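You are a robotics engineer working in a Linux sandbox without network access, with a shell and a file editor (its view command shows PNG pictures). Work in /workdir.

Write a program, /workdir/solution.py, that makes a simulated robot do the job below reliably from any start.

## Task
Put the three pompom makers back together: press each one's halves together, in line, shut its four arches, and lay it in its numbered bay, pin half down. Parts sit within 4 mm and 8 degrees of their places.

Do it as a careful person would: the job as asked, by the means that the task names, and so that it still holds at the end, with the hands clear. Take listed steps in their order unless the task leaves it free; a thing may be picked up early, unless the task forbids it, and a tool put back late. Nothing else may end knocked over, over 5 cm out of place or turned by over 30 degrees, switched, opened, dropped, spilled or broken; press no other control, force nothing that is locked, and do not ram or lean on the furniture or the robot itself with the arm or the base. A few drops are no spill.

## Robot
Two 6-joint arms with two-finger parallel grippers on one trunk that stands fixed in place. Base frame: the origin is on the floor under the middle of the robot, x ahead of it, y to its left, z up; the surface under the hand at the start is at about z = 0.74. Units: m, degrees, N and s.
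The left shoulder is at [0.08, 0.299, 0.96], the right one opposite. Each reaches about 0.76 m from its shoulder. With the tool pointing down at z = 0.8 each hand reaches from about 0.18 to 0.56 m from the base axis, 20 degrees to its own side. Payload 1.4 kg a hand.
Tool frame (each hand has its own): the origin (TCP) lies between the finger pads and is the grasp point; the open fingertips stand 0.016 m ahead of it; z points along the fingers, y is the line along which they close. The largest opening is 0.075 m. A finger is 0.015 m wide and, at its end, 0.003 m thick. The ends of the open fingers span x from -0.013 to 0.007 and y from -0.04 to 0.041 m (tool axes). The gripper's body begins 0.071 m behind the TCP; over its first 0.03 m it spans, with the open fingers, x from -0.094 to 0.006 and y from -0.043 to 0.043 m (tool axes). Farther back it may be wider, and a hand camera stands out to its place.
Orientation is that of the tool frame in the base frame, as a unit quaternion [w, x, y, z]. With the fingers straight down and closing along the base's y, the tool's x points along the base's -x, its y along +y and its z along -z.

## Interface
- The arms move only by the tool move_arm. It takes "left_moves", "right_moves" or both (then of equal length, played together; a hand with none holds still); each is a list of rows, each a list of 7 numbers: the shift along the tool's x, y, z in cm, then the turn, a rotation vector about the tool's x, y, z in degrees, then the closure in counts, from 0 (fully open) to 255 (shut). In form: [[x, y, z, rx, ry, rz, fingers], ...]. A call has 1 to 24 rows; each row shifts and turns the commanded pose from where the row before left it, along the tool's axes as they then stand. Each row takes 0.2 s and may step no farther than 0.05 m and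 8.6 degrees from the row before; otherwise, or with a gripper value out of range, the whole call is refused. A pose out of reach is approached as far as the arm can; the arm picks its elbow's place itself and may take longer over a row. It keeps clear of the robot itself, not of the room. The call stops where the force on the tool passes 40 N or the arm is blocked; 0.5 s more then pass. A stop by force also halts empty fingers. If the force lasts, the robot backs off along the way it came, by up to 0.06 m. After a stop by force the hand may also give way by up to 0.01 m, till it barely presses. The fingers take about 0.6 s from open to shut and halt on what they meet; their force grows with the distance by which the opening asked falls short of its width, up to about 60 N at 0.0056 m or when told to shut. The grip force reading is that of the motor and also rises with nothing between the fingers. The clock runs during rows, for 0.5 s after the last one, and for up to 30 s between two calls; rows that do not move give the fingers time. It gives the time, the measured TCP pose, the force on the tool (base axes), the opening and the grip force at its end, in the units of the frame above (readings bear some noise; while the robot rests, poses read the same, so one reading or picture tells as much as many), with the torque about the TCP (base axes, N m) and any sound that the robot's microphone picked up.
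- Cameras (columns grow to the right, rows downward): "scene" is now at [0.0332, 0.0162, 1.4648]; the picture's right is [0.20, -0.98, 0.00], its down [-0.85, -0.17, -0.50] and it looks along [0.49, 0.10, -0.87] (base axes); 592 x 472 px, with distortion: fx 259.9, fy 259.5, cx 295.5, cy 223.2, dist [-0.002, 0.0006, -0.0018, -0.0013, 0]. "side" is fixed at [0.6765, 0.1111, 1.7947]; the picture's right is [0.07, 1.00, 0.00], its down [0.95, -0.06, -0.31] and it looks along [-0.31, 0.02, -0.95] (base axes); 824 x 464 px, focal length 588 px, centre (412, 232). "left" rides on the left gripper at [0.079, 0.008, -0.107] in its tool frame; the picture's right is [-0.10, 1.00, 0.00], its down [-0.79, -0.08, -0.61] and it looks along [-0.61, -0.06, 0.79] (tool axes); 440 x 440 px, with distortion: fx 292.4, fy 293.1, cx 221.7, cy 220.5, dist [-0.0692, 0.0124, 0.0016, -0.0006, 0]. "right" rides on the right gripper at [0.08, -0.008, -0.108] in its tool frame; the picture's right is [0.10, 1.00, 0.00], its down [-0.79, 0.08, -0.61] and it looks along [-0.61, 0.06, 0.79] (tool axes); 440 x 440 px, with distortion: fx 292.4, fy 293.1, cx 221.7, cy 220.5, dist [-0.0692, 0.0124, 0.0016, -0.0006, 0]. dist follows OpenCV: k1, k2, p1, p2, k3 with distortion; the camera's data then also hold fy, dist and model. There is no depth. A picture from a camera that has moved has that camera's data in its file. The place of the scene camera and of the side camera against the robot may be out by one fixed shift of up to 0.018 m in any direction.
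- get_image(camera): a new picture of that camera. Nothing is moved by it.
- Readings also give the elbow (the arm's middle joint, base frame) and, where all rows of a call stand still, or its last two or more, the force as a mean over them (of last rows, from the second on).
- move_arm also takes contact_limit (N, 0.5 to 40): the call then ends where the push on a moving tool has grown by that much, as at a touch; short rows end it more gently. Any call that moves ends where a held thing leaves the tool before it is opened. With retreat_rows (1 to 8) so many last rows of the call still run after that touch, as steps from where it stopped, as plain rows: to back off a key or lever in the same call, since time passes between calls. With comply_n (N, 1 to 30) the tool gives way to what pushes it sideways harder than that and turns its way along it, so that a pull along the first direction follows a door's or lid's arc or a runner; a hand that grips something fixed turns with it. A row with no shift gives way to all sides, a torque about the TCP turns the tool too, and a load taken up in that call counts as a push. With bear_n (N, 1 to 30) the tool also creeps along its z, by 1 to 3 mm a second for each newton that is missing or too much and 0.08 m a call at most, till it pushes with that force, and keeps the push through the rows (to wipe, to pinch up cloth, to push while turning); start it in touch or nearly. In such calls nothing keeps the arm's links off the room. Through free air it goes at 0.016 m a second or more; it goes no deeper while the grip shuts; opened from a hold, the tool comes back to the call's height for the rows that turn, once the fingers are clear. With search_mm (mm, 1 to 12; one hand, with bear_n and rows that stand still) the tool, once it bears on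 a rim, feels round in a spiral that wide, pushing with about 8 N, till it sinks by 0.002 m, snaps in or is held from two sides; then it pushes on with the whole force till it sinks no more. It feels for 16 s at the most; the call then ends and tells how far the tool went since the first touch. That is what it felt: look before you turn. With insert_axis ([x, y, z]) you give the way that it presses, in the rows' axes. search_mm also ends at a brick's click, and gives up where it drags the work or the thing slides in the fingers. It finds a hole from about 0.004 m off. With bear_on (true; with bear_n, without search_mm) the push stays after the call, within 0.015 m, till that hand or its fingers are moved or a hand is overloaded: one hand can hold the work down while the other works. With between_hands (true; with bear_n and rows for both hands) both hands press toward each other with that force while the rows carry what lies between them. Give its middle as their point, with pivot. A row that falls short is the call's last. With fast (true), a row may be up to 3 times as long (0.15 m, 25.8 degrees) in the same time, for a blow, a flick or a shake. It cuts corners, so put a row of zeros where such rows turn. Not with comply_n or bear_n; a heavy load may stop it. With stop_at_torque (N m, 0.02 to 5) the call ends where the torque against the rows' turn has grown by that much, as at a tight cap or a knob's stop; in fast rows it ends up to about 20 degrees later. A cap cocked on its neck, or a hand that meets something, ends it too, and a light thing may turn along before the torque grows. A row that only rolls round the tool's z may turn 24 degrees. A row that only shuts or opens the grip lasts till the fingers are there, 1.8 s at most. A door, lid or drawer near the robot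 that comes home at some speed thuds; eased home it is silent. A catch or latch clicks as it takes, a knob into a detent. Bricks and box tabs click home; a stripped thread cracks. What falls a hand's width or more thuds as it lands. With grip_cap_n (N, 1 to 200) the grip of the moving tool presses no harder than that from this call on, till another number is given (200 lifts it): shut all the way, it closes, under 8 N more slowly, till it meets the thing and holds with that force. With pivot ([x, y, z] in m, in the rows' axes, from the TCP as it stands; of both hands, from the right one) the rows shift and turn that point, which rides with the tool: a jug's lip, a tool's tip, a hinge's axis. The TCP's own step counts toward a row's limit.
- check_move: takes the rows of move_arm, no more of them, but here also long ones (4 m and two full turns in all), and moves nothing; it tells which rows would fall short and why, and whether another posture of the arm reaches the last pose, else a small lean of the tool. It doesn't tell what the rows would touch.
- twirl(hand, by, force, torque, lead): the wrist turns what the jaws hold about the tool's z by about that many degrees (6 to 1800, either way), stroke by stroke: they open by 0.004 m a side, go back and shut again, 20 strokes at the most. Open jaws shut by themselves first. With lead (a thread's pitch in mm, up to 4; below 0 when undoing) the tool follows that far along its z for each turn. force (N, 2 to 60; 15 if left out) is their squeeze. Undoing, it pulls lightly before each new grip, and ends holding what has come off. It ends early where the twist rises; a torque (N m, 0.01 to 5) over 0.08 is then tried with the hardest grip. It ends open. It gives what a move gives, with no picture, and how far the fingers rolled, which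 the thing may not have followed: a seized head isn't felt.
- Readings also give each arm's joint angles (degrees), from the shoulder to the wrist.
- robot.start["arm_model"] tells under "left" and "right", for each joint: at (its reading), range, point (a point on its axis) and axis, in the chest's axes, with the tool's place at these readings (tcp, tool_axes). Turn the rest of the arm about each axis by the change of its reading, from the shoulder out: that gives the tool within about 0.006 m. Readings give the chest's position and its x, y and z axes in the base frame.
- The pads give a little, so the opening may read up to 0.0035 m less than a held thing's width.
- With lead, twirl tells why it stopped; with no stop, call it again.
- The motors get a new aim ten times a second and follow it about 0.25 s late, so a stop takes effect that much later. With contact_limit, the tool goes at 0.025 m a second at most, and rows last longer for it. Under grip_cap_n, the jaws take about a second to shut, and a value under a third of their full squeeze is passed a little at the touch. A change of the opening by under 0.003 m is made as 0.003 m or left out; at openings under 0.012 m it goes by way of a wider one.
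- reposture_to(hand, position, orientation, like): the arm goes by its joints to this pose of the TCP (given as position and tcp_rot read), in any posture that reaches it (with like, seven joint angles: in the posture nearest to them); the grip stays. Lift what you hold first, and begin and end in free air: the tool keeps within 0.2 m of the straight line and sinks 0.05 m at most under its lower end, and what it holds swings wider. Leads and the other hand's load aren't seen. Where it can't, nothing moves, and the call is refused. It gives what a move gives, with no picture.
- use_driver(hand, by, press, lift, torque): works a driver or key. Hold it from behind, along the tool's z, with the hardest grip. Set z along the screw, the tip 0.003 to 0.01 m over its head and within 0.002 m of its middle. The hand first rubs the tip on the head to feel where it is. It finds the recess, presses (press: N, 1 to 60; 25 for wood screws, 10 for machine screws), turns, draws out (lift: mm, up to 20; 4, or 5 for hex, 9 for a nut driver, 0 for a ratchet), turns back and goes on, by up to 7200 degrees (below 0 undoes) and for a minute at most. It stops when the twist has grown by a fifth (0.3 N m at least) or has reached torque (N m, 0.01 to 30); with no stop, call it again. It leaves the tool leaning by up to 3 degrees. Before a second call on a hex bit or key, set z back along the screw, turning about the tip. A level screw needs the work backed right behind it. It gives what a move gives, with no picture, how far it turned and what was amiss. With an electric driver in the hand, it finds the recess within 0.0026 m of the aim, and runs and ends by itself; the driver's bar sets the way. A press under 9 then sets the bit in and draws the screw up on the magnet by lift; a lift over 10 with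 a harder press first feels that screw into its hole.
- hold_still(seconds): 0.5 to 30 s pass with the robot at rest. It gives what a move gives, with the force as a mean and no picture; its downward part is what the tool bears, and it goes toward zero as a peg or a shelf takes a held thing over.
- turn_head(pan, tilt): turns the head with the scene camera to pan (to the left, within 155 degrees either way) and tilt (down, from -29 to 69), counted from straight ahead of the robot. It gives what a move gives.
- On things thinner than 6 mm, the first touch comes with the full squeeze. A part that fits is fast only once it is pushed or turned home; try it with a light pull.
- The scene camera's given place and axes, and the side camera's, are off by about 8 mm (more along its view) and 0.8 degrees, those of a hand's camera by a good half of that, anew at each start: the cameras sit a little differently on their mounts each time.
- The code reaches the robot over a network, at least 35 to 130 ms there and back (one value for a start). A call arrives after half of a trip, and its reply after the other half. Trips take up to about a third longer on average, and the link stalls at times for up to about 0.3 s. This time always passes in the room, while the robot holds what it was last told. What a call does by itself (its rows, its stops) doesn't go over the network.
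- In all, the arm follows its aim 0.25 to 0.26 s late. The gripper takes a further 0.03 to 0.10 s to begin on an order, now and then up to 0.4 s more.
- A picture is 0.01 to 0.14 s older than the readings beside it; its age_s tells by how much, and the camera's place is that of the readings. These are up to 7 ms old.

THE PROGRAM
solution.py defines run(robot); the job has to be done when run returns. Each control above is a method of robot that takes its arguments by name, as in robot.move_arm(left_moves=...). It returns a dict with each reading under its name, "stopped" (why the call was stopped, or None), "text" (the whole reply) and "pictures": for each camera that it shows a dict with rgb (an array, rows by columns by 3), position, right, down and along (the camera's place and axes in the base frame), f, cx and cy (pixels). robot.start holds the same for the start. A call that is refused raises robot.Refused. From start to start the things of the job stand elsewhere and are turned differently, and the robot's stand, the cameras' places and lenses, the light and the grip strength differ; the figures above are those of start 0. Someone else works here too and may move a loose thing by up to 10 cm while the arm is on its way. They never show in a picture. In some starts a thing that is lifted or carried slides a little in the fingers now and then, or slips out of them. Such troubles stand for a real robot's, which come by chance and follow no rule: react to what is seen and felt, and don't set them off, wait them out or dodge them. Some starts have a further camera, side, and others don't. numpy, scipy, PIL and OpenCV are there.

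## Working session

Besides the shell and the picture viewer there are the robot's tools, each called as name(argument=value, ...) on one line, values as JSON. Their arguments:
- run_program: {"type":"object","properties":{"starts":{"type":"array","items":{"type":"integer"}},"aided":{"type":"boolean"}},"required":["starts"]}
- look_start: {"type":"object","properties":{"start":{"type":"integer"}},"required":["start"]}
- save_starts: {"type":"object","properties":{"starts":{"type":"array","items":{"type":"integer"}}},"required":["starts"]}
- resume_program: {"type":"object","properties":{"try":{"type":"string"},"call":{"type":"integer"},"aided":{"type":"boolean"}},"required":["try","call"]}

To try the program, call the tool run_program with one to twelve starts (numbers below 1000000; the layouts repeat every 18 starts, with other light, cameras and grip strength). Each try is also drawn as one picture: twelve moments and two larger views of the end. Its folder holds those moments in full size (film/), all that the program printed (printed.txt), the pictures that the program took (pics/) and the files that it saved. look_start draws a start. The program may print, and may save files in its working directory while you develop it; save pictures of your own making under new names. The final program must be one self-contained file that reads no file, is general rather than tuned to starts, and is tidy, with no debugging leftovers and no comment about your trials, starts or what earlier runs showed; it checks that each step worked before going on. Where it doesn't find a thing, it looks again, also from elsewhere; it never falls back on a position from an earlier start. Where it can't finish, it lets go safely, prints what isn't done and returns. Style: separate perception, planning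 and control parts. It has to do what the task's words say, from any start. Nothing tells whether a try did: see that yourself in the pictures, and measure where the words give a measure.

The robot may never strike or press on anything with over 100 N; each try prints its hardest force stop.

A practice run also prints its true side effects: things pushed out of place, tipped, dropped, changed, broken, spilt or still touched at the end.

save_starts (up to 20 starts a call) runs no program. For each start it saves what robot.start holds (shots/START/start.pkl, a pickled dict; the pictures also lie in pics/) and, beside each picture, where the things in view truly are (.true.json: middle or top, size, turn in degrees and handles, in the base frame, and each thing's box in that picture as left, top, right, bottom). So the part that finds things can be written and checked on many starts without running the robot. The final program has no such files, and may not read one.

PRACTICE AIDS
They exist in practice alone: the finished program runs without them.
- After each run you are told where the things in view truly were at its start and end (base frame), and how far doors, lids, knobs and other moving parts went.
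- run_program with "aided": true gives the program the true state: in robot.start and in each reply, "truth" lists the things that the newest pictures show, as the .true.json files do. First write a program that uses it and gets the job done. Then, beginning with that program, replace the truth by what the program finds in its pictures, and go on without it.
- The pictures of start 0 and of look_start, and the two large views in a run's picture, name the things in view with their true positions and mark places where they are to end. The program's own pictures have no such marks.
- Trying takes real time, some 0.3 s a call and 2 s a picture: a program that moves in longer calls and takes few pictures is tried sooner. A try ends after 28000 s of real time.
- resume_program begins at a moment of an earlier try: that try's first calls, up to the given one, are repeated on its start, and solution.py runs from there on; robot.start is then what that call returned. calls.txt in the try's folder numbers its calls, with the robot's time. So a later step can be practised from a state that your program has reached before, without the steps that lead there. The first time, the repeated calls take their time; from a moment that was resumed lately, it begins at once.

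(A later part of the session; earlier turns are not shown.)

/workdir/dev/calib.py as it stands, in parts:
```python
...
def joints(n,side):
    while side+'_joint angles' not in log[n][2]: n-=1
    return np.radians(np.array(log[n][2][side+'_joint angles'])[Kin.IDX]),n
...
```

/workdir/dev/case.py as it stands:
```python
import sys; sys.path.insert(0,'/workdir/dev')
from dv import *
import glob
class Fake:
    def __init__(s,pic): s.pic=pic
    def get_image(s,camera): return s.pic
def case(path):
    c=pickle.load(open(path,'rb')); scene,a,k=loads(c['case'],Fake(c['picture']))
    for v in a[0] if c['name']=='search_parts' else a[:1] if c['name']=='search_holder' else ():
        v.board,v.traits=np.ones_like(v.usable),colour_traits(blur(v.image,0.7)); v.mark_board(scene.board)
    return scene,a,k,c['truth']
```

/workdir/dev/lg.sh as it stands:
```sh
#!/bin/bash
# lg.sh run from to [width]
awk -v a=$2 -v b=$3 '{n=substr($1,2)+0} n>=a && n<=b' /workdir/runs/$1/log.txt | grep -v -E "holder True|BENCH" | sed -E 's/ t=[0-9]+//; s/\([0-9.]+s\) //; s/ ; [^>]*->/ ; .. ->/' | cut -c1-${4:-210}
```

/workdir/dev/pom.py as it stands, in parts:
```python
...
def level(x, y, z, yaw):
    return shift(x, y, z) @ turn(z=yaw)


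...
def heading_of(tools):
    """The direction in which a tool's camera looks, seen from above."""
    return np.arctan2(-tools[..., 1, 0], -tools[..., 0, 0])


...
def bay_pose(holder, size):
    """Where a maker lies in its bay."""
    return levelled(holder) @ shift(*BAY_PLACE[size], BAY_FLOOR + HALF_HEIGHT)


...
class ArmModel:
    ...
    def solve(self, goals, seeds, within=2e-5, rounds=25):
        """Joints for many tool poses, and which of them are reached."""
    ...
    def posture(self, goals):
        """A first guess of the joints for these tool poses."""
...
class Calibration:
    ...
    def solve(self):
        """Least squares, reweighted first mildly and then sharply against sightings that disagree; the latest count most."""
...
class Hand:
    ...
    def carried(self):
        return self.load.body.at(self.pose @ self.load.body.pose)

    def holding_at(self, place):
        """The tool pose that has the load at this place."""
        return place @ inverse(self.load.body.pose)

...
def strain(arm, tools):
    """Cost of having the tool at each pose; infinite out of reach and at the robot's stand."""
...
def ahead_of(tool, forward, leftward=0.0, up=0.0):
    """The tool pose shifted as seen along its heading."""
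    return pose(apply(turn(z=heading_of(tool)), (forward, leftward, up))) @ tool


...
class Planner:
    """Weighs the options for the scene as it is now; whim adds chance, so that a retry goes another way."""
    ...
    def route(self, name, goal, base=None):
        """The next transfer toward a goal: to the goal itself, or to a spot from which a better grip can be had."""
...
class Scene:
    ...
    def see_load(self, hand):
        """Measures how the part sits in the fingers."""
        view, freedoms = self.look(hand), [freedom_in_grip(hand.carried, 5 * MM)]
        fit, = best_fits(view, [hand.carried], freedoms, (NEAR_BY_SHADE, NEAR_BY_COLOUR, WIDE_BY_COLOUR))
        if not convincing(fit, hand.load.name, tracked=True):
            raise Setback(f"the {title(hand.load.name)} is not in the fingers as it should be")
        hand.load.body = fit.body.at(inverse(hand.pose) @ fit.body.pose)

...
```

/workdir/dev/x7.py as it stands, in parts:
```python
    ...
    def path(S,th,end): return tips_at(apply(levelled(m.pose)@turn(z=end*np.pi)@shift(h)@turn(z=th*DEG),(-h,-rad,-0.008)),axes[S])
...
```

```bash
cd /workdir; dev/lg.sh 043_start1008 300 440 200 | grep -v "^#[0-9]* *\(H\|p[0-9]*\|s[0-9]*\|m[0-9]*\) (" | head -80; cat src/5_control.py
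```

```text
#307  locate r m48 0.88[-0.8 0.4 -0.8 | 0.3 0.7 0.2] -> (341.2,101.1,16.4 yaw -69.4 tilt 0.6) [-1. -0. -0. -0.] lm1 chi 1.2/0.0 err [-1.13 -1.9   0.37] 1 tt0
#307 SHUT 48 [0.0, 0.0, 0.0, 0.0]
#307 PINCH m48 right cost 0.1 pitch 0 head 15 (341.2,101.1,16.4 yaw -69.4 tilt 0.6)
#310  locate r m48 0.87[-1.3 1.4 -0.2 | -1.4 -1.2 -0.1] -> (340.0,102.6,16.2 yaw -69.5 tilt 1.3) [-0. -0. -0. -0.] lm2 chi 1.9/0.8 err [-2.35 -0.41  0.25] 0 tt0
#312  locate r m48 0.79[-0.3 0.1 -0.6 | 0.4 0.1 0.1] -> (339.8,102.8,15.8 yaw -69.4 tilt 0.8) [-0. -1. -0. -0.] lm3 chi 1.0/0.6 err [-2.58 -0.24 -0.23] 1 tt0
#316  shut r gap 48.0
#318 ROUTE m48 left cost 0.9 pitch 10 head 38 True (339.8,102.8,15.8 yaw -69.4 tilt 0.8) -> (537.8,79.9,24.3 yaw -179.4 tilt 0.0)
#323  locate l m48 0.90[-1.6 1.2 1.9 | -0.1 -1.0 -0.8] -> (338.0,104.1,17.5 yaw -70.2 tilt 1.5) [ 0. -0. -1. -1.] lm1 chi 2.4/0.0 err [-3.71  1.12  1.5 ] -0 tt0
#325  locate l m48 0.85[0.9 -0.8 -0.6 | 0.2 0.8 0.2] -> (338.8,103.4,16.7 yaw -70.0 tilt 0.7) [-1. -0. -1. -0.] lm2 chi 1.3/0.4 err [-2.84  0.41  0.72] 0 tt0
#329  shut l gap 48.0
#331  load l m48 0.78[0.8 -1.9 -0.4 | 0.2 0.3 4.9] gap 48.0 err [-1.96  1.53  1.35] -0 tt0
#331 SEATED 48 FAILED None bay [-197.67   24.     44.  ] -65 tt0 [-0.0, -0.0, -0.0, -0.0] [0.33 0.   1.   0.  ]
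#331 !!! Looking again, because a place is out of reach.
#357 SURVEY 5 fits [0.93, 0.95, 0.9, 0.82, 0.82]
#357 PINCH m48 left cost 0.0 pitch 0 head -15 (341.7,100.1,16.8 yaw -63.8 tilt 0.5)
#360  locate l m48 0.86[0.2 0.6 -0.3 | -0.8 -0.1 -0.1] -> (342.1,100.8,16.5 yaw -63.8 tilt 0.9) [-0. -1. -0. -0.] lm2 chi 1.4/0.2 err [-1.21  0.78  0.49] 0 tt0
#362  locate l m48 0.78[0.8 0.7 -0.2 | -0.1 0.1 0.4] -> (343.0,101.5,16.2 yaw -63.4 tilt 0.8) [-0. -1. -0. -0.] lm3 chi 1.0/0.6 err [-0.37  1.47  0.24] 1 tt0
#366  shut l gap 48.0
#368 ROUTE m48 left cost 0.9 pitch 10 head 38 True (343.0,101.5,16.2 yaw -63.4 tilt 0.8) -> (536.6,77.1,24.2 yaw -179.8 tilt 0.0)
#371  locate l m48 0.90[-2.4 0.6 0.9 | 0.6 -1.7 -0.1] -> (340.5,102.2,17.1 yaw -63.6 tilt 2.1) [-1. -0.  0. -1.] lm1 chi 2.8/0.0 err [-2.17  2.24  1.11] 0 tt0
#373  locate l m48 0.85[-1.0 -1.5 -0.3 | -0.3 1.8 -0.3] -> (339.5,100.7,16.7 yaw -63.9 tilt 0.5) [-1.  0. -0. -0.] lm2 chi 1.0/0.5 err [-3.21  0.73  0.66] 0 tt0
#378  shut l gap 48.4
#380  load l m48 0.77[0.8 0.3 -0.1 | -0.0 1.2 4.8] gap 48.4 err [-2.78  0.31  1.85] -0 tt1
#380 SEATED 48 FAILED None bay [-197.     24.67   42.  ] -59 tt1 [-0.0, -0.0, -0.0, -0.0] [0. 0. 1. 0.]
#380 !!! Looking again, because a place is out of reach.
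#405 SURVEY 7 fits [0.93, 0.95, 0.89, 0.79, 0.79, 0.83, 0.83]
#405 PINCH m48 left cost 0.3 pitch 0 head -15 (341.9,99.8,16.0 yaw -59.0 tilt 0.4)
#408  locate l m48 0.86[1.2 1.0 0.5 | -0.5 -0.4 -0.1] -> (343.0,100.7,16.5 yaw -59.0 tilt 0.9) [-0. -1. -0. -0.] lm2 chi 1.5/0.5 err [-0.97  0.69  0.5 ] 1 tt0
#410  locate l m48 0.79[0.5 1.2 -0.4 | 0.3 0.2 0.4] -> (343.5,101.8,16.1 yaw -58.6 tilt 0.6) [-0. -1. -0. -0.] lm3 chi 0.7/0.9 err [-0.5   1.79  0.1 ] 1 tt0
#414  shut l gap 48.0
#416 ROUTE m48 left cost 1.2 pitch 10 head 38 True (343.5,101.8,16.1 yaw -58.6 tilt 0.6) -> (536.6,77.2,24.2 yaw -179.8 tilt 0.0)
#419  locate l m48 0.89[-3.6 -0.0 1.1 | -0.2 -0.8 -0.4] -> (339.8,101.9,17.2 yaw -59.0 tilt 1.3) [ 0. -0. -1. -0.] lm1 chi 2.0/0.0 err [-2.91  2.23  1.17] 1 tt0
#421  locate l m48 0.85[0.0 -2.5 -0.1 | -0.3 0.7 -0.3] -> (339.7,99.5,16.9 yaw -59.3 tilt 0.8) [-0.  0. -0. -0.] lm2 chi 1.6/0.9 err [-2.96 -0.17  0.88] 1 tt0
#427  shut l gap 48.0
#429  load l m48 0.77[0.4 -1.1 -0.9 | -0.7 1.6 3.7] gap 48.0 err [-2.39 -0.05  1.59] 0 tt1
#429 SEATED 48 FAILED None bay [-197.   22.   42.] -56 tt1 [-0.0, 0.0, -0.0, -0.0] [0.67 0.   1.   0.  ]
#429 !!! Looking again, because a place is out of reach.


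# =============================================================================================
# Control: one arm with its gripper and camera
# =============================================================================================

SIDES = {"left": 1, "right": -1}
OWN_GRIPPER = np.r_[box_corners((7,), (-100, 100), (-47, -80)), box_corners((-40,), (-100, 100), (-77, -80))]
FINGER_HULL = np.r_[box_corners((-5.5, 8.5), (0, 2.5), (16,)), box_corners((-52, 11), (0, 19), (-50,))]
BODY_HULLS = (np.r_[box_corners((-52, 11), (-25, 25), (-50,)), box_corners((-95, 11), (-50, 50), (-71, -200))],
              box_corners((0, 100), (-30, 30), (-90, -140)))


def finger_hulls(gap):
    return [(FINGER_HULL + (0, gap / 2, 0)) * (1, side, 1) for side in (1, -1)]


class HandView(View):
    """A picture of a hand's camera, with the hand's own body and the other hand left out."""

    def __init__(self, hand, picture):
        super().__init__(picture, hand.arm.camera(hand.joints))
        self.arm, self.joints, self.gap = hand.arm, hand.joints, hand.gap
        self.hide(apply(hand.pose, OWN_GRIPPER))
        for hull in finger_hulls(hand.gap):
            self.hide(apply(hand.pose, hull), self.clear_of_fingers)
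        for hull in (*finger_hulls(hand.partner.gap), *BODY_HULLS):
            self.hide(apply(hand.partner.pose, hull))
        self.follow_calibration()

    def follow_calibration(self):
        self.camera = self.arm.camera(self.joints)
        self.fingers = [Body(finger_mesh(self.gap), self.arm.tool(self.joints))]


@dataclass
class Load:
    """A part in the fingers: its body in the tool frame, its width, and a pose of the tool at which it can be put down."""
    name: tuple
    body: Body
    width: float
    rest: np.ndarray


class Hand:
    """Brings the tool to true poses in spite of soft joints and friction."""

    FRICTION = np.array([0.27, 0.7, 0.43, 0.4, 0.33, 0.42]) * DEG       # how far each joint trails its command
    STIFFNESS = np.array([80, 80, 80, 10, 10, 10])                      # N m per radian
    STILL = 0.05 * DEG
    NUDGING = [2, 3, 4]                                                 # joints with short levers

    def __init__(self, robot, side):
        self.robot, self.side, self.sign = robot, side, SIDES[side]
        self.arm = ArmModel(robot.start, side)
        self.joints, self.lead = self.arm.rest, np.zeros(6)             # the command is joints + lead
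        self.closure, self.heard, self.load, self.partner = 0, "", None, None
        self.home = shift(0.23, 0.46 * self.sign, 0.95) @ tool_down(0.6 * self.sign)
        self._read(robot.start)

    @property
    def pose(self):
        return self.arm.tool(self.joints)

    @property
    def parked(self):
        return distance(self.pose, self.home) < 0.06

    @property
    def carried(self):
        return self.load.body.at(self.pose @ self.load.body.pose)

    def holding_at(self, place):
        """The tool pose that has the load at this place."""
        return place @ inverse(self.load.body.pose)

    def _read(self, reply):
        """Takes the joint readings, refined by the position reading."""
        def reading(name):
            return np.array(reply[f"{self.side}_{name}"])

        joints = reading("joint angles")[MOVING_JOINTS] * DEG
        tool, rates = self.arm.forward(joints, False)
        joints += np.linalg.pinv(rates[:3]) @ (reading("position") - tool[:3, 3])
        self.lead, self.joints = self.lead - (joints - self.joints), joints
        self.gap = float(reading("finger_gap"))

    def _in_rows(self, commands):
        """The commands, with more in between where a step is too long for one row."""
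        rows = [self.joints + self.lead]
        for command in commands:
            step = difference(*self.arm.tool(np.array([rows[-1], command]), False))
            count = int(max(np.linalg.norm(step[:3]) / 0.045, np.linalg.norm(step[3:]) / (8 * DEG))) + 1
            rows += list(np.linspace(rows[-1], command, count + 1)[1:])
        return rows[1:]

    def _send(self, commands, **options):
        """Commands these joint angles, row by row."""
        commands = self._in_rows(commands)
        for first in range(0, len(commands), 24):
            part = np.array([self.joints + self.lead, *commands[first:first + 24]])
            poses = self.arm.tool(part, False)
            steps = np.linalg.inv(poses[:-1]) @ poses[1:]
            rows = [[*row, self.closure] for row in np.c_[steps[:, :3, 3] * 100, rotation_vector(steps) / DEG].tolist()]
            try:
                reply = self.robot.move_arm(**{self.side + "_moves": rows}, **options)
            except self.robot.Refused as refusal:
                raise Setback(f"the {self.side} hand's move was refused: {refusal}") from refusal
            self.lead = part[-1] - self.joints
            self._read(reply)
            self.partner._read(reply)
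            self.heard = reply["text"].partition("heard:")[2].partition("\n")[0]
            fell_short = f"{self.side} hand out of reach" in reply["text"] and np.ptp(part, axis=0).max() > 2 * DEG
            trouble = reply["stopped"] or fell_short and "out of reach"
            if trouble:
                self.lead = np.zeros(6)
            if reply["stopped"]:
                self.partner.lead = np.zeros(6)
            if self.load and self.gap < self.load.width - 4 * MM:
                self.load, trouble = None, "the part slipped out"
            if trouble:
                raise Setback(f"the {self.side} hand was stopped: {trouble}")

    def _track(self, goals, step):
        """Joint angles along straight lines through the goals."""
        track, here = [self.joints], self.pose
        for goal in goals:
            change = difference(here, goal)
            count = int(max(np.linalg.norm(change[:3]) / step, np.linalg.norm(change[3:]) / (6 * DEG))) + 1
            for share in np.arange(1, count + 1) / count:
                track.append(self.arm.reach(displaced(here, change * share), track[-1]))
            here = goal
        return track

    def _unwinding(self):
        """Commands that take the strain out of joints that press on something."""
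        wound = self.lead - np.clip(self.lead, -2 * self.FRICTION, 2 * self.FRICTION)
        return [self.joints + self.lead - wound * share for share in (0.5, 1) if wound.any()]

    def _drive(self, track, touching=False):
        """Follows the track, leading each joint that has to move by its friction."""
        lead, commands, anchor = np.clip(self.lead, -self.FRICTION / 2, self.FRICTION / 2), [], track[0]
        for joints in track[1:]:
            moving = np.abs(joints - anchor) > self.STILL
            lead = np.where(moving, self.FRICTION * np.clip((joints - anchor) / (2 * self.STILL), -1, 1), lead)
            anchor = np.where(moving, joints, anchor)
            commands.append(joints + lead)
        self._send(self._unwinding() + commands)
        if not touching:
            trust = np.interp(np.abs(self.joints - track[0]) / DEG, (0.1, 0.2, 2, 10), (0, 0.3, 0.3, 0.8))
            self.lead = np.clip(self.lead + trust * (lead - self.lead), -1.25 * self.FRICTION, 1.25 * self.FRICTION)

    def move(self, *goals, step=0.02, touching=False):
        """Moves along straight lines; touching says that the tool may end up held back by something."""
        self._drive(self._track(goals, step), touching)

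    def rise(self, height):
        """Goes straight up by this much; an arm near its limits keeps its wrist still and lets the tool lean."""
        track, count, weights = [self.joints], int(height / 0.01) + 1, np.repeat([1, 0.05], 3)[:, None]
        for _ in range(count if height > 0 else 0):
            free = (np.arange(6) != WRIST) | (self.arm.ease(track[-1]) > 7 * DEG)
            rates = self.arm.forward(track[-1])[1] * weights * free
            track.append(np.clip(track[-1] + np.linalg.pinv(rates)[:, 2] * height / count, *self.arm.limits.T))
        self._drive(track)

    def nudge(self, goal, within=1 * MM, slack=1.0, tries=4):
        """Corrects a small error of position, as far as small turns of the joints can; in height, slack times as much will do."""
        weight = np.array([1, 1, 1 / slack])
        for _ in range(tries):
            tool, rates = self.arm.forward(self.joints)
            error, rates = (goal - tool)[:3, 3] * weight, rates[:3, self.NUDGING] * weight[:, None]
            turns = np.linalg.solve(rates.T @ rates + 0.04 ** 2 * np.eye(3), rates.T @ error)
            if np.linalg.norm(rates @ turns) < within:
                return
            self._drive([self.joints, self.joints + 0.9 * turns @ np.eye(6)[self.NUDGING]])

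    def go(self, goal):
        """Swings through free air to a pose, the tool's point on a straight line where the arm allows."""
        start, target = self.pose, self.arm.reach(goal)
        count = int(max(distance(start, goal) / 0.03, np.abs(target - self.joints).sum() / (9 * DEG),
                        np.linalg.norm(difference(start, goal)[3:]) / (5 * DEG))) + 1
        shares = np.r_[np.arange(count), count - 0.5, count - 0.15, count][:, None] / count
        between = self.joints + (target - self.joints) * shares
        poses = self.arm.tool(between)
        poses[:, :3, 3] = start[:3, 3] + (goal - start)[:3, 3] * shares
        straight, reached = self.arm.solve(poses, between)
        self._drive(straight if reached.all() else between)

    def park(self):
        if not self.parked:
            self.go(self.home)

    def bear_down(self, force, point=(0, 0, TIP), rows=4):
        """Winds the soft joints up so that this point of the tool bears down on what it touches."""
        tool, rates = self.arm.forward(self.joints)
        lead = rates.T @ np.r_[0, 0, -force, np.cross(tool[:3, :3] @ point, (0, 0, -force))] / self.STIFFNESS
        self._send([self.joints + self.lead + (lead - self.lead) * share for share in np.arange(1, rows + 1) / rows])

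    def open(self, gap=MAX_GAP):
        closure, self.load = round(255 * (1 - min(gap / MAX_GAP, 1))), None
        if closure != self.closure:
            self._send(self._unwinding())
            self.closure = closure
            self._send([self.joints + self.lead])

    def shut(self, force):
        if self.closure != 255:
            self.closure = 255
            self._send([self.joints + self.lead] * 3, grip_cap_n=force)

    def view(self):
        return HandView(self, self.robot.get_image(camera=self.side)["pictures"][self.side])
```

```bash
cd /workdir; cat src/6_plan.py; sed -n 1,110p src/4_calib.py
```

```text
# =============================================================================================
# Planning: grips, ways and places to work
# =============================================================================================

FROM_PADS = shift(-1.5 * MM, 0, -9.5 * MM)      # the TCP, from where the pads grip
FROM_TIPS = shift(-1.5 * MM, 0, -TIP)
FAR_LOOK, HUB_LOOK, NEAR_LOOK, JUST_SHORT = (shift(z=-back * MM) for back in (90, 60, 35, 12))
HUB_TOP = shift(z=17 * MM)
STAND_FRONT, STAND_TOP = 0.15, 0.835
BULKS = np.array([(0, 0, 16, 48), (0, 0, -80, 64), (80, 0, -107, 50)]) * MM      # balls around the hand: x, y, z, radius
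SWEEP_START, SWEEP_END = 218 * DEG, -9 * DEG
SWEPT_END = {"right": 0, "left": 1}
BENCH_YAW, BENCH_SPAN = -55 * DEG, 0.22
DETOUR = 1.5                                    # cost of setting a thing down once more


@dataclass(frozen=True)
class Hold:
    """A way to grip a part: the pads' height on it, its width there, and the cost of each heading."""
    height: float
    width: float
    opening: float
    force: float
    headings: dict

    def clearance(self, grips, body):
        """How far the closing fingers stay from the bits of the part that stand out beyond its gripped width."""
        points = thinned(body.at(np.eye(4)).faces().reshape(-1, 3), 2.5 * MM)
        x, y, z = np.moveaxis(apply_all(np.linalg.inv(grips), points[points[:, 2] > self.height - 8 * MM]), -1, 0)
        outside = np.maximum(z - TIP, np.maximum(x - 9 * MM, 0.82 * (-5.25 * MM - x) - 0.57 * (TIP - z)))
        return np.where((np.abs(y) > self.width / 2 + 2.5 * MM) & (np.abs(y) < self.opening / 2 + 8 * MM), outside, 1).min(1)

    def grips(self, body, pitch_weight):
        """Tool poses in the part's frame, with their costs."""
        headings = np.unique([*self.headings, *np.negative([*self.headings])])
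        options = list(product(headings, (0, 180), (-20, -10, 0, 10, 20, 28, 35, 40, 45)))
        grips = np.array([shift(z=self.height) @ tool_down((heading + flip) * DEG, pitch * DEG) @ FROM_PADS
                          for heading, flip, pitch in options])
        heading, _, pitch = np.array(options).T
        grazing = 3 * ramp(pitch, 20, 45) ** 2 + 5 * ramp(self.clearance(grips, body), 6 * MM, 0) ** 2
        return grips, pitch_weight * (pitch / 30) ** 2 + grazing + [self.headings[angle] for angle in np.abs(heading)]


def hold_for(name, body):
    """A pin half is taken by its boss, a shut maker by its upper ring, all else by the disc on top."""
    size, kind = name
    if kind == "pin":
        return Hold(-3.5 * MM, 8.3 * MM, 26 * MM, 25, dict.fromkeys(range(0, 81, 20), 0))
    if kind == "maker" and is_shut(body):
        return Hold(6.5 * MM, size * MM, (size + 15) * MM, 30, {0: 0, 15: 0, 28: 0.1, 38: 0.25})
    return Hold(14.5 * MM, disc_width(size) - 1.6 * MM, disc_width(size) + 16 * MM, 40, {0: 0.3, 15: 0, 30: 0.1})


def is_shut(body):
    """Whether all arches are at their catches or home."""
    return np.abs(body.angles).max() < 18 * DEG


def sweep_point(size, side, angle):
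    """Where the fingertips push, in the maker's frame, when that hand's arches stand at this angle; they come in on a spiral."""
    hinge = turn(z=SWEPT_END[side] * np.pi) @ shift(hinge_reach(size), 0, -8 * MM) @ turn(z=angle)
    crown = np.array([-hinge_reach(size), -(size / 2 + 3) * MM, 0])
    return pose(apply(hinge, crown * (1 + 13 * MM * ramp(angle, WIDE_OPEN, SWEEP_START) / np.linalg.norm(crown))))


def sweep_zone(size):
    """Points, in the maker's frame, over which arches and fingertips pass."""
    reach = hinge_reach(size)
    arches = polar(np.linspace(0.2, 1, 6)[:, None] * (2 * reach + 11 * MM), np.linspace(180, 355, 24) * DEG)
    fingers = polar(np.linspace(0.5, 1, 3)[:, None] * (np.hypot(reach, size / 2 * MM) + 24 * MM), np.linspace(0, 90, 9) * DEG)
    one_end = at_height(np.r_[arches.reshape(-1, 2), fingers.reshape(-1, 2)] + (reach, 0), 0)
    return np.r_[one_end, -one_end]


def thinned(points, spacing):
    return points[np.unique(np.rint(points / spacing), axis=0, return_index=True)[1]]


def footprint(body):
    return thinned(body.at(np.eye(4)).faces().reshape(-1, 3) * (1, 1, 0), 7 * MM)


def wireframe(corners, spacing):
    shares = np.linspace(0, 1, 12)[:, None, None, None]
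    return thinned((corners[:, None] * shares + corners * (1 - shares)).reshape(-1, 3), spacing)


@lru_cache(None)
def hand_points(gap):
    """Points on the parts of the fingers and of the gripper that can come near the board."""
    fingers = np.concatenate([wireframe(hull, 7 * MM) for hull in finger_hulls(gap)])
    body = np.concatenate([wireframe(hull[hull[:, 2] > -0.1], 22 * MM) for hull in BODY_HULLS])
    return fingers[fingers[:, 2] > -20 * MM], body


def strain(arm, tools):
    """Cost of having the tool at each pose; infinite out of reach and at the robot's stand."""
    flat = tools.reshape(-1, 4, 4)
    seeds, cost = arm.posture(flat), np.full(len(flat), np.inf)
    wrists = np.linalg.norm(flat[:, :2, 3] - 0.2 * flat[:, :2, 2] - arm.points[0, :2], axis=1)
    likely = np.flatnonzero((np.abs(seeds[:, 5]) < 135 * DEG) & (wrists < 0.62))
    joints, reached = arm.solve(flat[likely], seeds[likely], 1e-3, 9)
    as_read, ease = arm.tool(joints, False), arm.ease(joints)
    bulks = apply_all(as_read, BULKS[:, :3])
    spare = (np.hypot((bulks[..., 0] - STAND_FRONT).clip(0), (bulks[..., 2] - STAND_TOP).clip(0)) - BULKS[:, 3]).min(1)
    spare = np.minimum(spare, as_read[:, 0, 3] - 0.215)
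    stretch = 2 * ramp(joints[:, ELBOW], 58 * DEG, 44 * DEG) ** 2 + 5 * ramp(joints[:, ELBOW], 48 * DEG, 39 * DEG) ** 2
    cost[likely] = np.where(reached & (spare > 0) & (ease > 3 * DEG) & (joints[:, ELBOW] > 38 * DEG),
                            2 * ramp(spare, 20 * MM, 0) ** 2 + 2 * ramp(ease, 12 * DEG, 3 * DEG) ** 2 + stretch, np.inf)
    return cost.reshape(tools.shape[:-2])


def ahead_of(tool, forward, leftward=0.0, up=0.0):
    """The tool pose shifted as seen along its heading."""
    return pose(apply(turn(z=heading_of(tool)), (forward, leftward, up))) @ tool


def outlook(hand, over, body):
    """A tool pose near this one from which the camera sees the body past the fingers and their load."""
    def bearings(points):
        return points[:, :2] / points[:, 2:].clip(0.01)

    shifts = np.array(list(product((-25, 0, 25), (-60, -40, 40, 60), (10, 30)))) * MM
    tools, to_camera = np.array([ahead_of(over, *step) for step in shifts]), inverse(hand.arm.mount())
    load = thinned(hand.load.body.faces().reshape(-1, 3), 4 * MM)
    hanging = load - HALF_HEIGHT * hand.load.body.pose[:3, 2]
    screen = cKDTree(bearings(apply(to_camera, np.r_[load, hanging, hand_points(hand.gap)[0]])))
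    points, costs = thinned(body.faces().reshape(-1, 3), 5 * MM), strain(hand.arm, tools) + np.linalg.norm(shifts, axis=1) / 0.05
    for index, tool in enumerate(tools):
        seen = bearings(apply(to_camera @ inverse(tool), points))
        costs[index] += 8 * np.mean((screen.query(seen)[0] < 0.04) | (np.abs(seen).max(1) > 0.72))
    return tools[np.argmin(costs)]


class Ground:
    """How far each point over the board is from each thing that lies there."""

    def __init__(self, board, things):
        self.board, self.low = board, board[:2, 3] - BOARD_HALF - 0.2
        self.shape = np.int32((BOARD_HALF + 0.2) * 2 / CELL)
        self.away, self.top = {}, {}
        for name, body in things.items():
            faces, edges = body.faces(), np.zeros(self.shape, np.uint8)
            cv2.polylines(edges, list(np.int32((faces[..., :2] - self.low)[..., ::-1] / CELL + 0.5)), True, 1)
            cv2.drawContours(edges, cv2.findContours(edges, cv2.RETR_EXTERNAL, cv2.CHAIN_APPROX_SIMPLE)[0], -1, 1, -1)
            self.away[name], self.top[name] = cv2.distanceTransform(1 - edges, cv2.DIST_L2, 5) * CELL, faces[..., 2].max()

    def cells(self, points):
        cells = np.int32((points[..., :2] - self.low) / CELL + 0.5).clip(0, self.shape - 1)
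        return cells[..., 0] * self.shape[1] + cells[..., 1]

    def rooms(self, points):
        """For each thing, how near each set of points comes to it, seen from above."""
        cells = self.cells(points)
        return {name: away.ravel()[cells].min(-1) for name, away in self.away.items()}

    def crowding(self, tools, gap, without):
        """Cost of how near a hand at each pose comes to things, to the board and to the card behind it."""
        fingers, body = (apply_all(tools, points) for points in hand_points(gap))
        points = np.concatenate([fingers, body], -2)
        cells, clear = self.cells(points), body[..., 2].min(-1) - BOARD_TOP - 5 * MM
        for name in set(self.away) - set(without):
            gaps = np.hypot(self.away[name].ravel()[cells], (points[..., 2] - self.top[name]).clip(0))
            clear = np.minimum(clear, gaps.min(-1))
        behind = points[..., 0] - 0.15 * (points[..., 2] - BOARD_TOP) - self.board[0, 3] - BOARD_HALF[0]
        return 6 * ramp(clear, 12 * MM, 0) ** 2 + 4 * ramp(behind.max(-1), -20 * MM, 30 * MM) ** 2


@dataclass
class Transfer:
    """A hand takes a part with this grip and carries it through these poses, the last being where it is to lie."""
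    cost: float
    hand: Hand = None
    hold: Hold = None
    grip: np.ndarray = None
    path: np.ndarray = None
    final: bool = True


@dataclass
class Bench:
    """A place at which a maker can be joined and shut, and what has to make room first."""
    cost: float
    place: np.ndarray = None
    blockers: tuple = ()


class Planner:
    """Weighs the options for the scene as it is now; whim adds chance, so that a retry goes another way."""

    def __init__(self, hands, board, things, whim):
        self.hands, self.board, self.things, self.whim = hands, board, things, whim
        self.ground = Ground(board, things)

    def _places(self, height, yaws, margin, spacing):
        xs, ys = (np.arange(-(half // step), half // step + 1) * step for half, step in zip(BOARD_HALF - margin, spacing))
        return np.array([level(*apply(self.board, (x, y, height)), yaw) for x, y, yaw in product(xs, ys, yaws)])

    def _edge_cost(self, places):
        inside = (BOARD_HALF - np.abs(apply(inverse(self.board), places[:, :3, 3])[:, :2])).min(1)
        return np.where(inside > 0.03, ramp(inside, 0.08, 0.04) ** 2, np.inf)

    def _carry_path(self, name, start, goal, swing):
        """Level poses just high enough to pass over everything, from above the start down to the goal."""
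        path = np.array([level(*(start[:3, 3] + (goal - start)[:3, 3] * share), yaw_of(start) + swing * share)
                         for share in np.linspace(0, 1, 5)])
        rooms = self.ground.rooms(apply_all(path, footprint(self.things[name])))
        tops = [self.ground.top[other] for other, room in rooms.items() if other != name and room.min() < 0.04]
        carried = path.copy()
        carried[:, 2, 3] = max([BOARD_TOP + 16 * MM] + tops) + 14 * MM + REST[name[1]]
        return np.r_[carried, path[-1:]]

    def transfer(self, name, start, goal, base=None):
        """The best way to carry a part in one go; base is the thing that it is put on or into."""
        hold, without = hold_for(name, self.things[name]), [name, base, *company(self.things, name)]
        grips, costs = hold.grips(self.things[name], 3.0 if base and base != HOLDER else 0.7)
        costs = costs + self.ground.crowding(start @ grips, hold.opening, without)
        swing = wrap(yaw_of(goal) - yaw_of(start), np.pi)
        paths = [self._carry_path(name, start, goal, turned) for turned in (swing, swing - np.copysign(np.pi, swing))]
        best = Transfer(np.inf)
        for hand in self.hands:
            taking = costs + strain(hand.arm, np.array([start @ grips, start @ grips @ FAR_LOOK])).max(0)
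            for path, turning in zip(paths, (abs(swing), np.pi - abs(swing))):
                able = np.flatnonzero(taking < best.cost)
                total = taking[able] + 0.15 * turning + self.whim(len(able)) + strain(hand.arm, path[-1] @ grips[able])
                able, total = able[total < best.cost], total[total < best.cost]
                total += self.ground.crowding(path[-1] @ grips[able], hold.opening, without)
                total += strain(hand.arm, path[:-1, None] @ grips[able]).max(0) / 2
                if total.min(initial=np.inf) < best.cost:
                    best = Transfer(total.min(), hand, hold, grips[able[total.argmin()]], path)
        return best

    def pinch(self, name):
        """The best way to squeeze both rings of a maker at once; from fingers that lean far, it could squirt out."""
        hold, place = Hold(-3 * MM, name[0] * MM, (name[0] + 23) * MM, 30, {0: 0, 15: 0, 28: 0.6}), self.things[name].pose
        grips, costs = hold.grips(self.things[name], 2.0)
        costs = costs + self.ground.crowding(place @ grips, hold.opening, [name]) + self.whim(len(grips))
        best = Transfer(np.inf)
        for hand in self.hands:
            total = costs + 0.2 * hand.parked + strain(hand.arm, np.array([place @ grips, place @ grips @ FAR_LOOK])).max(0)
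            if total.min() < best.cost:
                best = Transfer(total.min(), hand, hold, grips[total.argmin()])
        if not best.hand:
            raise Setback(f"the {title(name)} is out of reach")
        return best

    def free_spots(self, name, count, keep_free=None):
        """Handy places where a part can be set down, the best first."""
        body, side = self.things[name], {"pin": 1, "socket": -1, "maker": 0}[name[1]]
        places = self._places(REST[name[1]], np.arange(6) * 30 * DEG, 0.04, (0.025, 0.03))
        points = apply_all(places, footprint(body))
        room = np.min([room for other, room in self.ground.rooms(points).items() if other != name], 0)
        if keep_free is not None:
            room = np.minimum(room, cKDTree(keep_free[:, :2]).query(points[..., :2], distance_upper_bound=0.05)[0].min(1) - 0.01)
        cost = np.linalg.norm(places[:, :2, 3] - (0.38, 0.24 * side), axis=1) / 0.1 + self._edge_cost(places)
        cost = cost + np.where(room > 8 * MM, 3 * ramp(room, 30 * MM, 8 * MM) ** 2, np.inf) + self.whim(len(places))
        return [places[index] for index in np.argsort(cost)[:count] if np.isfinite(cost[index])]

    def route(self, name, goal, base=None):
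        """The next transfer toward a goal: to the goal itself, or to a spot from which a better grip can be had."""
        start = self.things[name].pose
        best = self.transfer(name, start, goal, base)
        least = best.cost
        for spot in self.free_spots(name, 24) if least > DETOUR + 0.5 else ():
            onward = self.transfer(name, spot, goal, base).cost + DETOUR
            if onward + 0.3 < least:
                first = self.transfer(name, start, spot)
                if onward + first.cost / 2 < least:
                    best, least = replace(first, final=False), onward + first.cost / 2
        if not np.isfinite(least):
            raise Setback(f"no way was found to carry the {title(name)}")
        return best

    def aside(self, name, keep_free):
        """A spot for a part that has to make room."""
        spots = self.free_spots(name, 16, keep_free)
        if not spots:
            raise Setback(f"there is no room for the {title(name)}")
        costs = [self.transfer(name, self.things[name].pose, spot).cost + 0.05 * rank for rank, spot in enumerate(spots)]
        return spots[np.argmin(costs)]

    def _leans(self, size, places, without):
        """Cost of shutting a maker at each place, and for each hand the lean that suits there."""
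        pitches = np.array([0, -12, 15, 28]) * DEG
        total, chosen = 0, {}
        for hand in self.hands:
            leans = np.array([tool_down(75 * DEG, pitch, -35 * DEG * hand.sign) @ FROM_TIPS for pitch in pitches])
            low = [sweep_point(size, hand.side, angle) for angle in np.linspace(SWEEP_START, SWEEP_END, 5)]
            stations = np.array([*(point @ leans for point in low), raised(low[0], 0.04) @ leans, HUB_TOP @ leans @ HUB_LOOK])
            tools = places[:, None, None] @ stations
            crowding = self.ground.crowding(tools[:, :5], 0.0, without).max(1)
            cost = strain(hand.arm, tools).max(1) + crowding + (pitches / (25 * DEG)) ** 2
            total, chosen[hand.side] = total + cost.min(1), leans[cost.argmin(1)]
        return total, chosen

    def _joining_cost(self, size, place):
        """Cost of bringing the socket half onto a pin half here, directly or with a change of grip."""
        socket = size, "socket"
        grips, costs = hold_for(socket, None).grips(self.things[socket], 3.0)
        regripped = DETOUR + min((strain(hand.arm, place @ grips) + costs).min() for hand in self.hands)
        return min(regripped, self.transfer(socket, self.things[socket].pose, place, (size, "pin")).cost)

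    def bench(self, size):
        """The best place to join and shut the maker of this size."""
        joined = (size, "maker") in self.things
        lower = (size, "maker" if joined else "pin")
        places = self._places(HALF_HEIGHT, np.array([-40, -55, -70, -85]) * DEG, 0.04, (0.0125, 0.025))
        places = np.r_[[levelled(self.things[lower].facing(BENCH_YAW).pose)], places[np.abs(places[:, 1, 3]) < BENCH_SPAN]]
        rooms = self.ground.rooms(apply_all(places, sweep_zone(size)))
        del rooms[lower]
        if not joined:
            rooms[size, "socket"] = self.ground.rooms(apply_all(places, footprint(self.things[lower])))[size, "socket"]
        fixed = [HOLDER, *company(self.things, HOLDER)]
        cost = self._edge_cost(places) + self.whim(len(places)) + DETOUR * (np.arange(len(places)) > 0)
        cost += 4 * (places[:, 1, 3] / BENCH_SPAN) ** 4 + 0.3 * ((yaw_of(places) - BENCH_YAW) / (20 * DEG)) ** 2
        for name, room in rooms.items():
            cost = cost + np.where(room > 8 * MM, ramp(room, 20 * MM, 8 * MM) ** 2, np.inf if name in fixed else DETOUR)
        blockers = [tuple(name for name, room in rooms.items() if room[index] <= 8 * MM) for index in range(len(places))]
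        benches = []
        for group in sorted(set(blockers), key=len):
            limit = min((bench.cost for bench in benches), default=np.inf) + DETOUR
            own = np.flatnonzero([others == group for others in blockers] & (cost < limit))
            if len(own):
                total = cost[own] + self._leans(size, places[own], [lower, (size, "socket"), *group])[0]
                benches += [Bench(total[index], places[own[index]], group) for index in np.argsort(total)[:40]]
        best = Bench(np.inf)
        for bench in sorted(benches, key=lambda bench: bench.cost)[:30]:
            if bench.cost < best.cost and not joined:
                bench.cost += self._joining_cost(size, bench.place)
            best = min(best, bench, key=lambda bench: bench.cost)
        return best

    def leans_at(self, size, place):
        """Each hand's lean for shutting a maker where it lies."""
        cost, leans = self._leans(size, place[None], [(size, "maker")])
        if not np.isfinite(cost[0]):
            raise Setback(f"the {title((size, 'maker'))} is out of one hand's reach")
        return {side: lean[0] for side, lean in leans.items()}


def survey_pose(hand, board, outward, whim):
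    """A tool pose from which the camera overlooks the board's depth, this far to the hand's side of its middle."""
    poses, costs = [], []
    sideways, heading = 0.04 * np.tanh(whim(1) - whim(1))[0], 0.4 * np.tanh(whim(1) - whim(1))[0]
    for pitch, height, short in product(np.arange(-10, 26, 5) * DEG, (0.34, 0.32, 0.3, 0.27, 0.24), np.arange(5) * 0.04):
        axes = tool_down(heading - hand.sign * short / 0.3, pitch)
        before = BOARD_HALF[0] + 0.045 + height * np.tan(pitch)
        camera = board[:3, 3] + (-before, hand.sign * (outward + short) + sideways, height)
        poses.append(pose(camera) @ axes @ pose(-hand.arm.mount()[:3, 3]))
        costs.append(((pitch - 5 * DEG) / (15 * DEG)) ** 2 + (0.34 - height + short) / 0.04)
    return poses[np.argmin(costs + strain(hand.arm, np.array(poses)))]

# =============================================================================================
# Calibration: where the hands and their cameras truly are
# =============================================================================================

MOVING_JOINTS = [0, 1, 3, 4, 5, 6]
ELBOW, WRIST = 2, 3
LEAST_BEND = 31 * DEG                   # a straighter elbow follows its commands poorly
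EASY_POSTURE = np.array([0, 20, 90, 60, 90, 0]) * DEG


class ArmModel:
    """Kinematics of one arm, as read and as corrected by the errors estimated so far."""

    OFFSETS, GAINS, BASE, CAMERA = slice(0, 6), slice(6, 12), slice(12, 18), slice(18, 24)
    SPREAD = np.r_[np.array([1.5, 2, 2, 4, 2.5, 2.5]) * DEG, [0.002, 0.008, 0.008, 0.01, 0.005, 0.003],
                   [0.015] * 3, [0.5 * DEG] * 3, [0.005] * 3, [0.5 * DEG] * 3]

    def __init__(self, start, side):
        model = start["arm_model"][side]
        chest = pose(start["chest position"], np.array(start["chest axes"]).T)
        self.rest = np.array(model["at"])[MOVING_JOINTS] * DEG
        self.limits = np.array(model["range"])[MOVING_JOINTS] * DEG
        self.limits[ELBOW, 0] = LEAST_BEND
        self.points = apply(chest, np.array(model["point"])[MOVING_JOINTS])
        self.axes = np.array(model["axis"])[MOVING_JOINTS] @ chest[:3, :3].T
        self.axes /= np.linalg.norm(self.axes, axis=1)[:, None]
        self.tool_at_rest = chest @ pose(model["tcp"], Rotation.from_matrix(np.array(model["tool_axes"]).T).as_matrix())
        self.twists = np.zeros((6, 4, 4))
        self.twists[:, :3, :3], self.twists[:, :3, 3] = np.cross(np.eye(3), self.axes[:, None]), np.cross(self.points, self.axes)
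        self.errors = np.zeros(len(self.SPREAD))
        self.given_mount = inverse(self.tool(self.rest, False)) @ camera_pose(start["pictures"][side])

    def forward(self, joints, true=True):
        """Pose of the tool and its rates of change with the joints, for one posture or many."""
        errors = self.errors * true
        swings = (joints - self.rest + errors[self.OFFSETS] + errors[self.GAINS] * (joints - EASY_POSTURE))[..., None, None]
        steps = np.eye(4) + np.sin(swings) * self.twists + (1 - np.cos(swings)) * (self.twists @ self.twists)
        links = [displaced(pose(self.points[0]), errors[self.BASE]) @ pose(-self.points[0])]
        for joint in range(6):
            links.append(links[-1] @ steps[..., joint, :, :])
        tool, links = links[-1] @ self.tool_at_rest, np.stack(links[1:], -3)
        axes = (links[..., :3, :3] @ self.axes[..., None])[..., 0]
        levers = tool[..., None, :3, 3] - (links[..., :3, :3] @ self.points[..., None])[..., 0] - links[..., :3, 3]
        return tool, np.concatenate([np.cross(axes, levers), axes], -1).swapaxes(-1, -2)

    def tool(self, joints, true=True):
        return self.forward(joints, true)[0]

    def solve(self, goals, seeds, within=2e-5, rounds=25):
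        """Joints for many tool poses, and which of them are reached."""
        joints, pending = np.array(seeds, float), np.arange(len(goals))
        for _ in range(rounds):
            if not len(pending):
                break
            tools, rates = self.forward(joints[pending])
            errors = difference(tools, goals[pending])
            far = np.abs(errors).max(1) > within
            pending, rates, errors = pending[far], rates[far], errors[far, :, None]
            steps = np.linalg.solve(rates.swapaxes(1, 2) @ rates + 1e-5 * np.eye(6), rates.swapaxes(1, 2) @ errors)[..., 0]
            steps *= np.minimum(1, 0.5 / np.abs(steps).max(1, keepdims=True))
            joints[pending] = np.clip(joints[pending] + steps, *self.limits.T)
        return joints, ~np.isin(np.arange(len(goals)), pending)

    def posture(self, goals):
        """A first guess of the joints for these tool poses."""
        outward = goals[:, :2, 3] - 0.2 * goals[:, :2, 2] - self.points[0, :2]
        bearing = np.arctan2(outward[:, 1], outward[:, 0])
        seeds = np.tile(EASY_POSTURE, (len(goals), 1))
        seeds[:, 0] = bearing * self.axes[0, 2]
        seeds[:, 5] = wrap(bearing - heading_of(goals)) * (self.axes[5] @ self.tool_at_rest[:3, 2])
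        return seeds

    def reach(self, goal, seed=None):
        """Joints for one tool pose."""
        joints, reached = self.solve(goal[None], self.posture(goal[None]) if seed is None else [seed])
        if not reached[0]:
            raise Setback("a place is out of reach")
        return joints[0]

    def ease(self, joints):
        """How far the joints are from their limits."""
        return np.minimum(joints - self.limits[:, 0], self.limits[:, 1] - joints).min(-1)

    def mount(self):
        return displaced(self.given_mount, self.errors[self.CAMERA])

    def camera(self, joints):
        return self.tool(joints) @ self.mount()

    def sensitivity(self, joints, point):
        """How a point fixed to the camera shifts and turns with each error."""
        def about(centre):
            return np.block([[np.eye(3), np.cross(np.eye(3), point - centre).T], [np.zeros((3, 3)), np.eye(3)]])

        tool, rates = self.forward(joints)
        rates = about(tool[:3, 3]) @ rates
        return np.c_[rates, rates * (joints - EASY_POSTURE), about(self.points[0]),
                     about(apply(tool, self.mount()[:3, 3])) @ np.kron(np.eye(2), tool[:3, :3])]


@dataclass(eq=False)
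class Landmark:
    """The level pose of a thing for as long as it lies still."""
    pose: np.ndarray


@dataclass
class Record:
    """A sighting of a landmark; whitening scales its misfit by its noise, the three parts that tell of the level first."""
```

```bash
cd /workdir; export OMP_NUM_THREADS=1; sed -n 1,200p dev/full.py | grep -n "def \|pickle" | head -40; cat > dev/t30.py <<'E'
import sys; sys.path.insert(0,'/workdir/dev')
from case import *
scene,a,k,tr=case('runs/043_start1008/c331_see_load.pkl'); hand=a[0]
print(hand.arm.limits.T/DEG, hand.joints/DEG)
name=hand.load.name
start=level(0.3398,0.1028,0.7648,-69.4*DEG); scene.things[name]=hand.carried.at(start)
P=Planner([hand,hand.partner],scene.board,scene.things,lambda n:np.zeros(n))
t=P.route(name,bay_pose(scene.things[HOLDER].pose,48),HOLDER); print(t.hand.side,t.cost)
for p in t.path@t.grip:
    j,r=hand.arm.solve(p[None],hand.arm.posture(p[None])); print(p[:3,3],heading_of(p)/DEG,j/DEG,r,strain(hand.arm,p[None]))
scene.see_load(hand)
way=hand.holding_at(t.path[1:-1]); print()
j=hand.joints[None]
for p in (*way[:-2],ahead_of(way[-1],-0.065,up=0.015),way[-1]):
    j,r=hand.arm.solve(p[None],j); print(p[:3,3],heading_of(p)/DEG,j/DEG,r,strain(hand.arm,p[None]))
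E
python dev/t30.py
```

```text
5:def log(*a):
7:def short(name): return 'H' if name==HOLDER else f'{name[1][0]}{name[0]}'
8:def true_pose(name):
14:def err(name,p):
17:def angles(size):
20:def rel(size):
23:def true_bay(size):
27:def lm(s,name):
34:def see(self,arm,joints,name,in_camera,fit,height):
40:def fit_logged(view,guesses,*a,**k):
43:def fits_text(entries): return ' ; '.join(' '.join(f"{f.agreement:.2f}{fd(difference(g.pose,f.body.pose))}" for g,f in zip(gs,fs)) for _,gs,fs in entries)
44:def draw(entries,tag=''):
50:def hv(self,hand,pic): _hv(self,hand,pic); self.cam0=self.camera
52:def after(cls,name):
53:    def deco(report):
56:        def g(self,*a,**k):
61:                if case: pickle.dump(dict(name=name,case=case,picture=r.picture if r.n>n0 else None,truth=r.truth),open(f'c{r.n:03d}_{name}.pkl','wb'))
68:def _(s,out,fits,st,hand,name,reach=0,swing=0):
71:def _(s,out,fits,st,hand,*o):
74:def _(s,out,fits,st,hand,name): draw(fits); log(' lies',out,st,fits_text(fits),rel(name[0]))
76:def _(s,out,fits,st,hand,base):
80:def _(s,out,fits,st,hand): log(' fingers',hand.side[0],fits_text(fits))
82:def _(s,out,fits,st,pic): log(' board',s.board is not None and fmt(s.board),G['robot'].truth.get('work board',{}).get('centre'))
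84:def _(s,out,fits,st,view):
87:def _(s,out,fits,st,views):
96:def _(s,t,fits,st,name,goal,base=None):
99:def _(s,b,fits,st,size): log('BENCH',size,st,f'{b.cost:.1f}',b.place is not None and fmt(b.place),b.blockers)
101:def _(h,out,fits,st,force): log(' shut',h.side[0],f'gap {h.gap*1e3:.1f}')
103:def _(h,out,fits,st,force,*a): log(' bear',h.side[0],force,st,G['robot'].last[h.side+'_contact_force'],fmt(h.carried.pose) if h.load else fmt(h.pose),repr(h.heard))
105:def _(j,out,fits,st,hand,base,*a): log(' lowered',st,hand.load and fmt(hand.carried.pose),fmt(j.things[base].pose),G['robot'].last[hand.side+'_contact_force'],repr(hand.heard))
107:def _(j,out,fits,st,size): log('JOINED',size,st,rel(size))
109:def _(j,out,fits,st,size): log('SHUT',size,st,angles(size))
111:def _(j,out,fits,st,size):
114:def job_print(*a):
120:def send(self,*a,**k):
126:def survey(self):
131:def run(robot,state=None):
135:    pickle.dump(RECORDS,open('records.pkl','wb'))
138:def _(s,t,fits,st,name):
[[-148.  -88.   31.  -88.    2. -118.]
 [ 173.  118.  175.   88.  178.  118.]] [35.1  39.54 87.42 60.39 87.9   3.  ]
left 0.8905850327188192
[0.34 0.1  0.84] -31.4 [[34.91 39.51 86.66 60.82 87.71  3.4 ]] [ True] [0.]
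[0.39 0.09 0.84] -58.88908886934229 [[ 36.39  47.67  72.08  66.44  92.12 -22.23]] [ True] [0.]
[0.44 0.09 0.84] -86.37817773868457 [[ 36.89  52.42  63.19  67.81  95.9  -49.07]] [ True] [0.]
[0.49 0.08 0.84] -113.86726660802688 [[ 35.8   53.93  60.28  64.75  98.11 -77.85]] [ True] [0.]
[0.54 0.08 0.84] -141.35635547736916 [[  32.8    54.37   59.49   59.8    97.84 -108.74]] [ True] [0.19]
[0.54 0.08 0.79] -141.35635547736916 [[  32.83   57.74   64.06   51.83   97.84 -108.72]] [ True] [0.18]

[0.39 0.1  0.84] -63.83858083217327 [[ 36.97  46.05  74.88  64.61  92.86 -26.57]] [ True] [0.]
[0.44 0.09 0.84] -91.32766970151556 [[ 37.05  50.13  67.32  65.01  96.3  -53.9 ]] [ True] [0.]
[0.59 0.12 0.85] -146.30584744020015 [[  25.48   61.81   41.83   67.99   96.66 -118.  ]] [False] [inf]
[0.54 0.08 0.84] -146.30584744020015 [[  32.15   52.61   62.72   57.37   97.15 -114.41]] [ True] [1.75]
```

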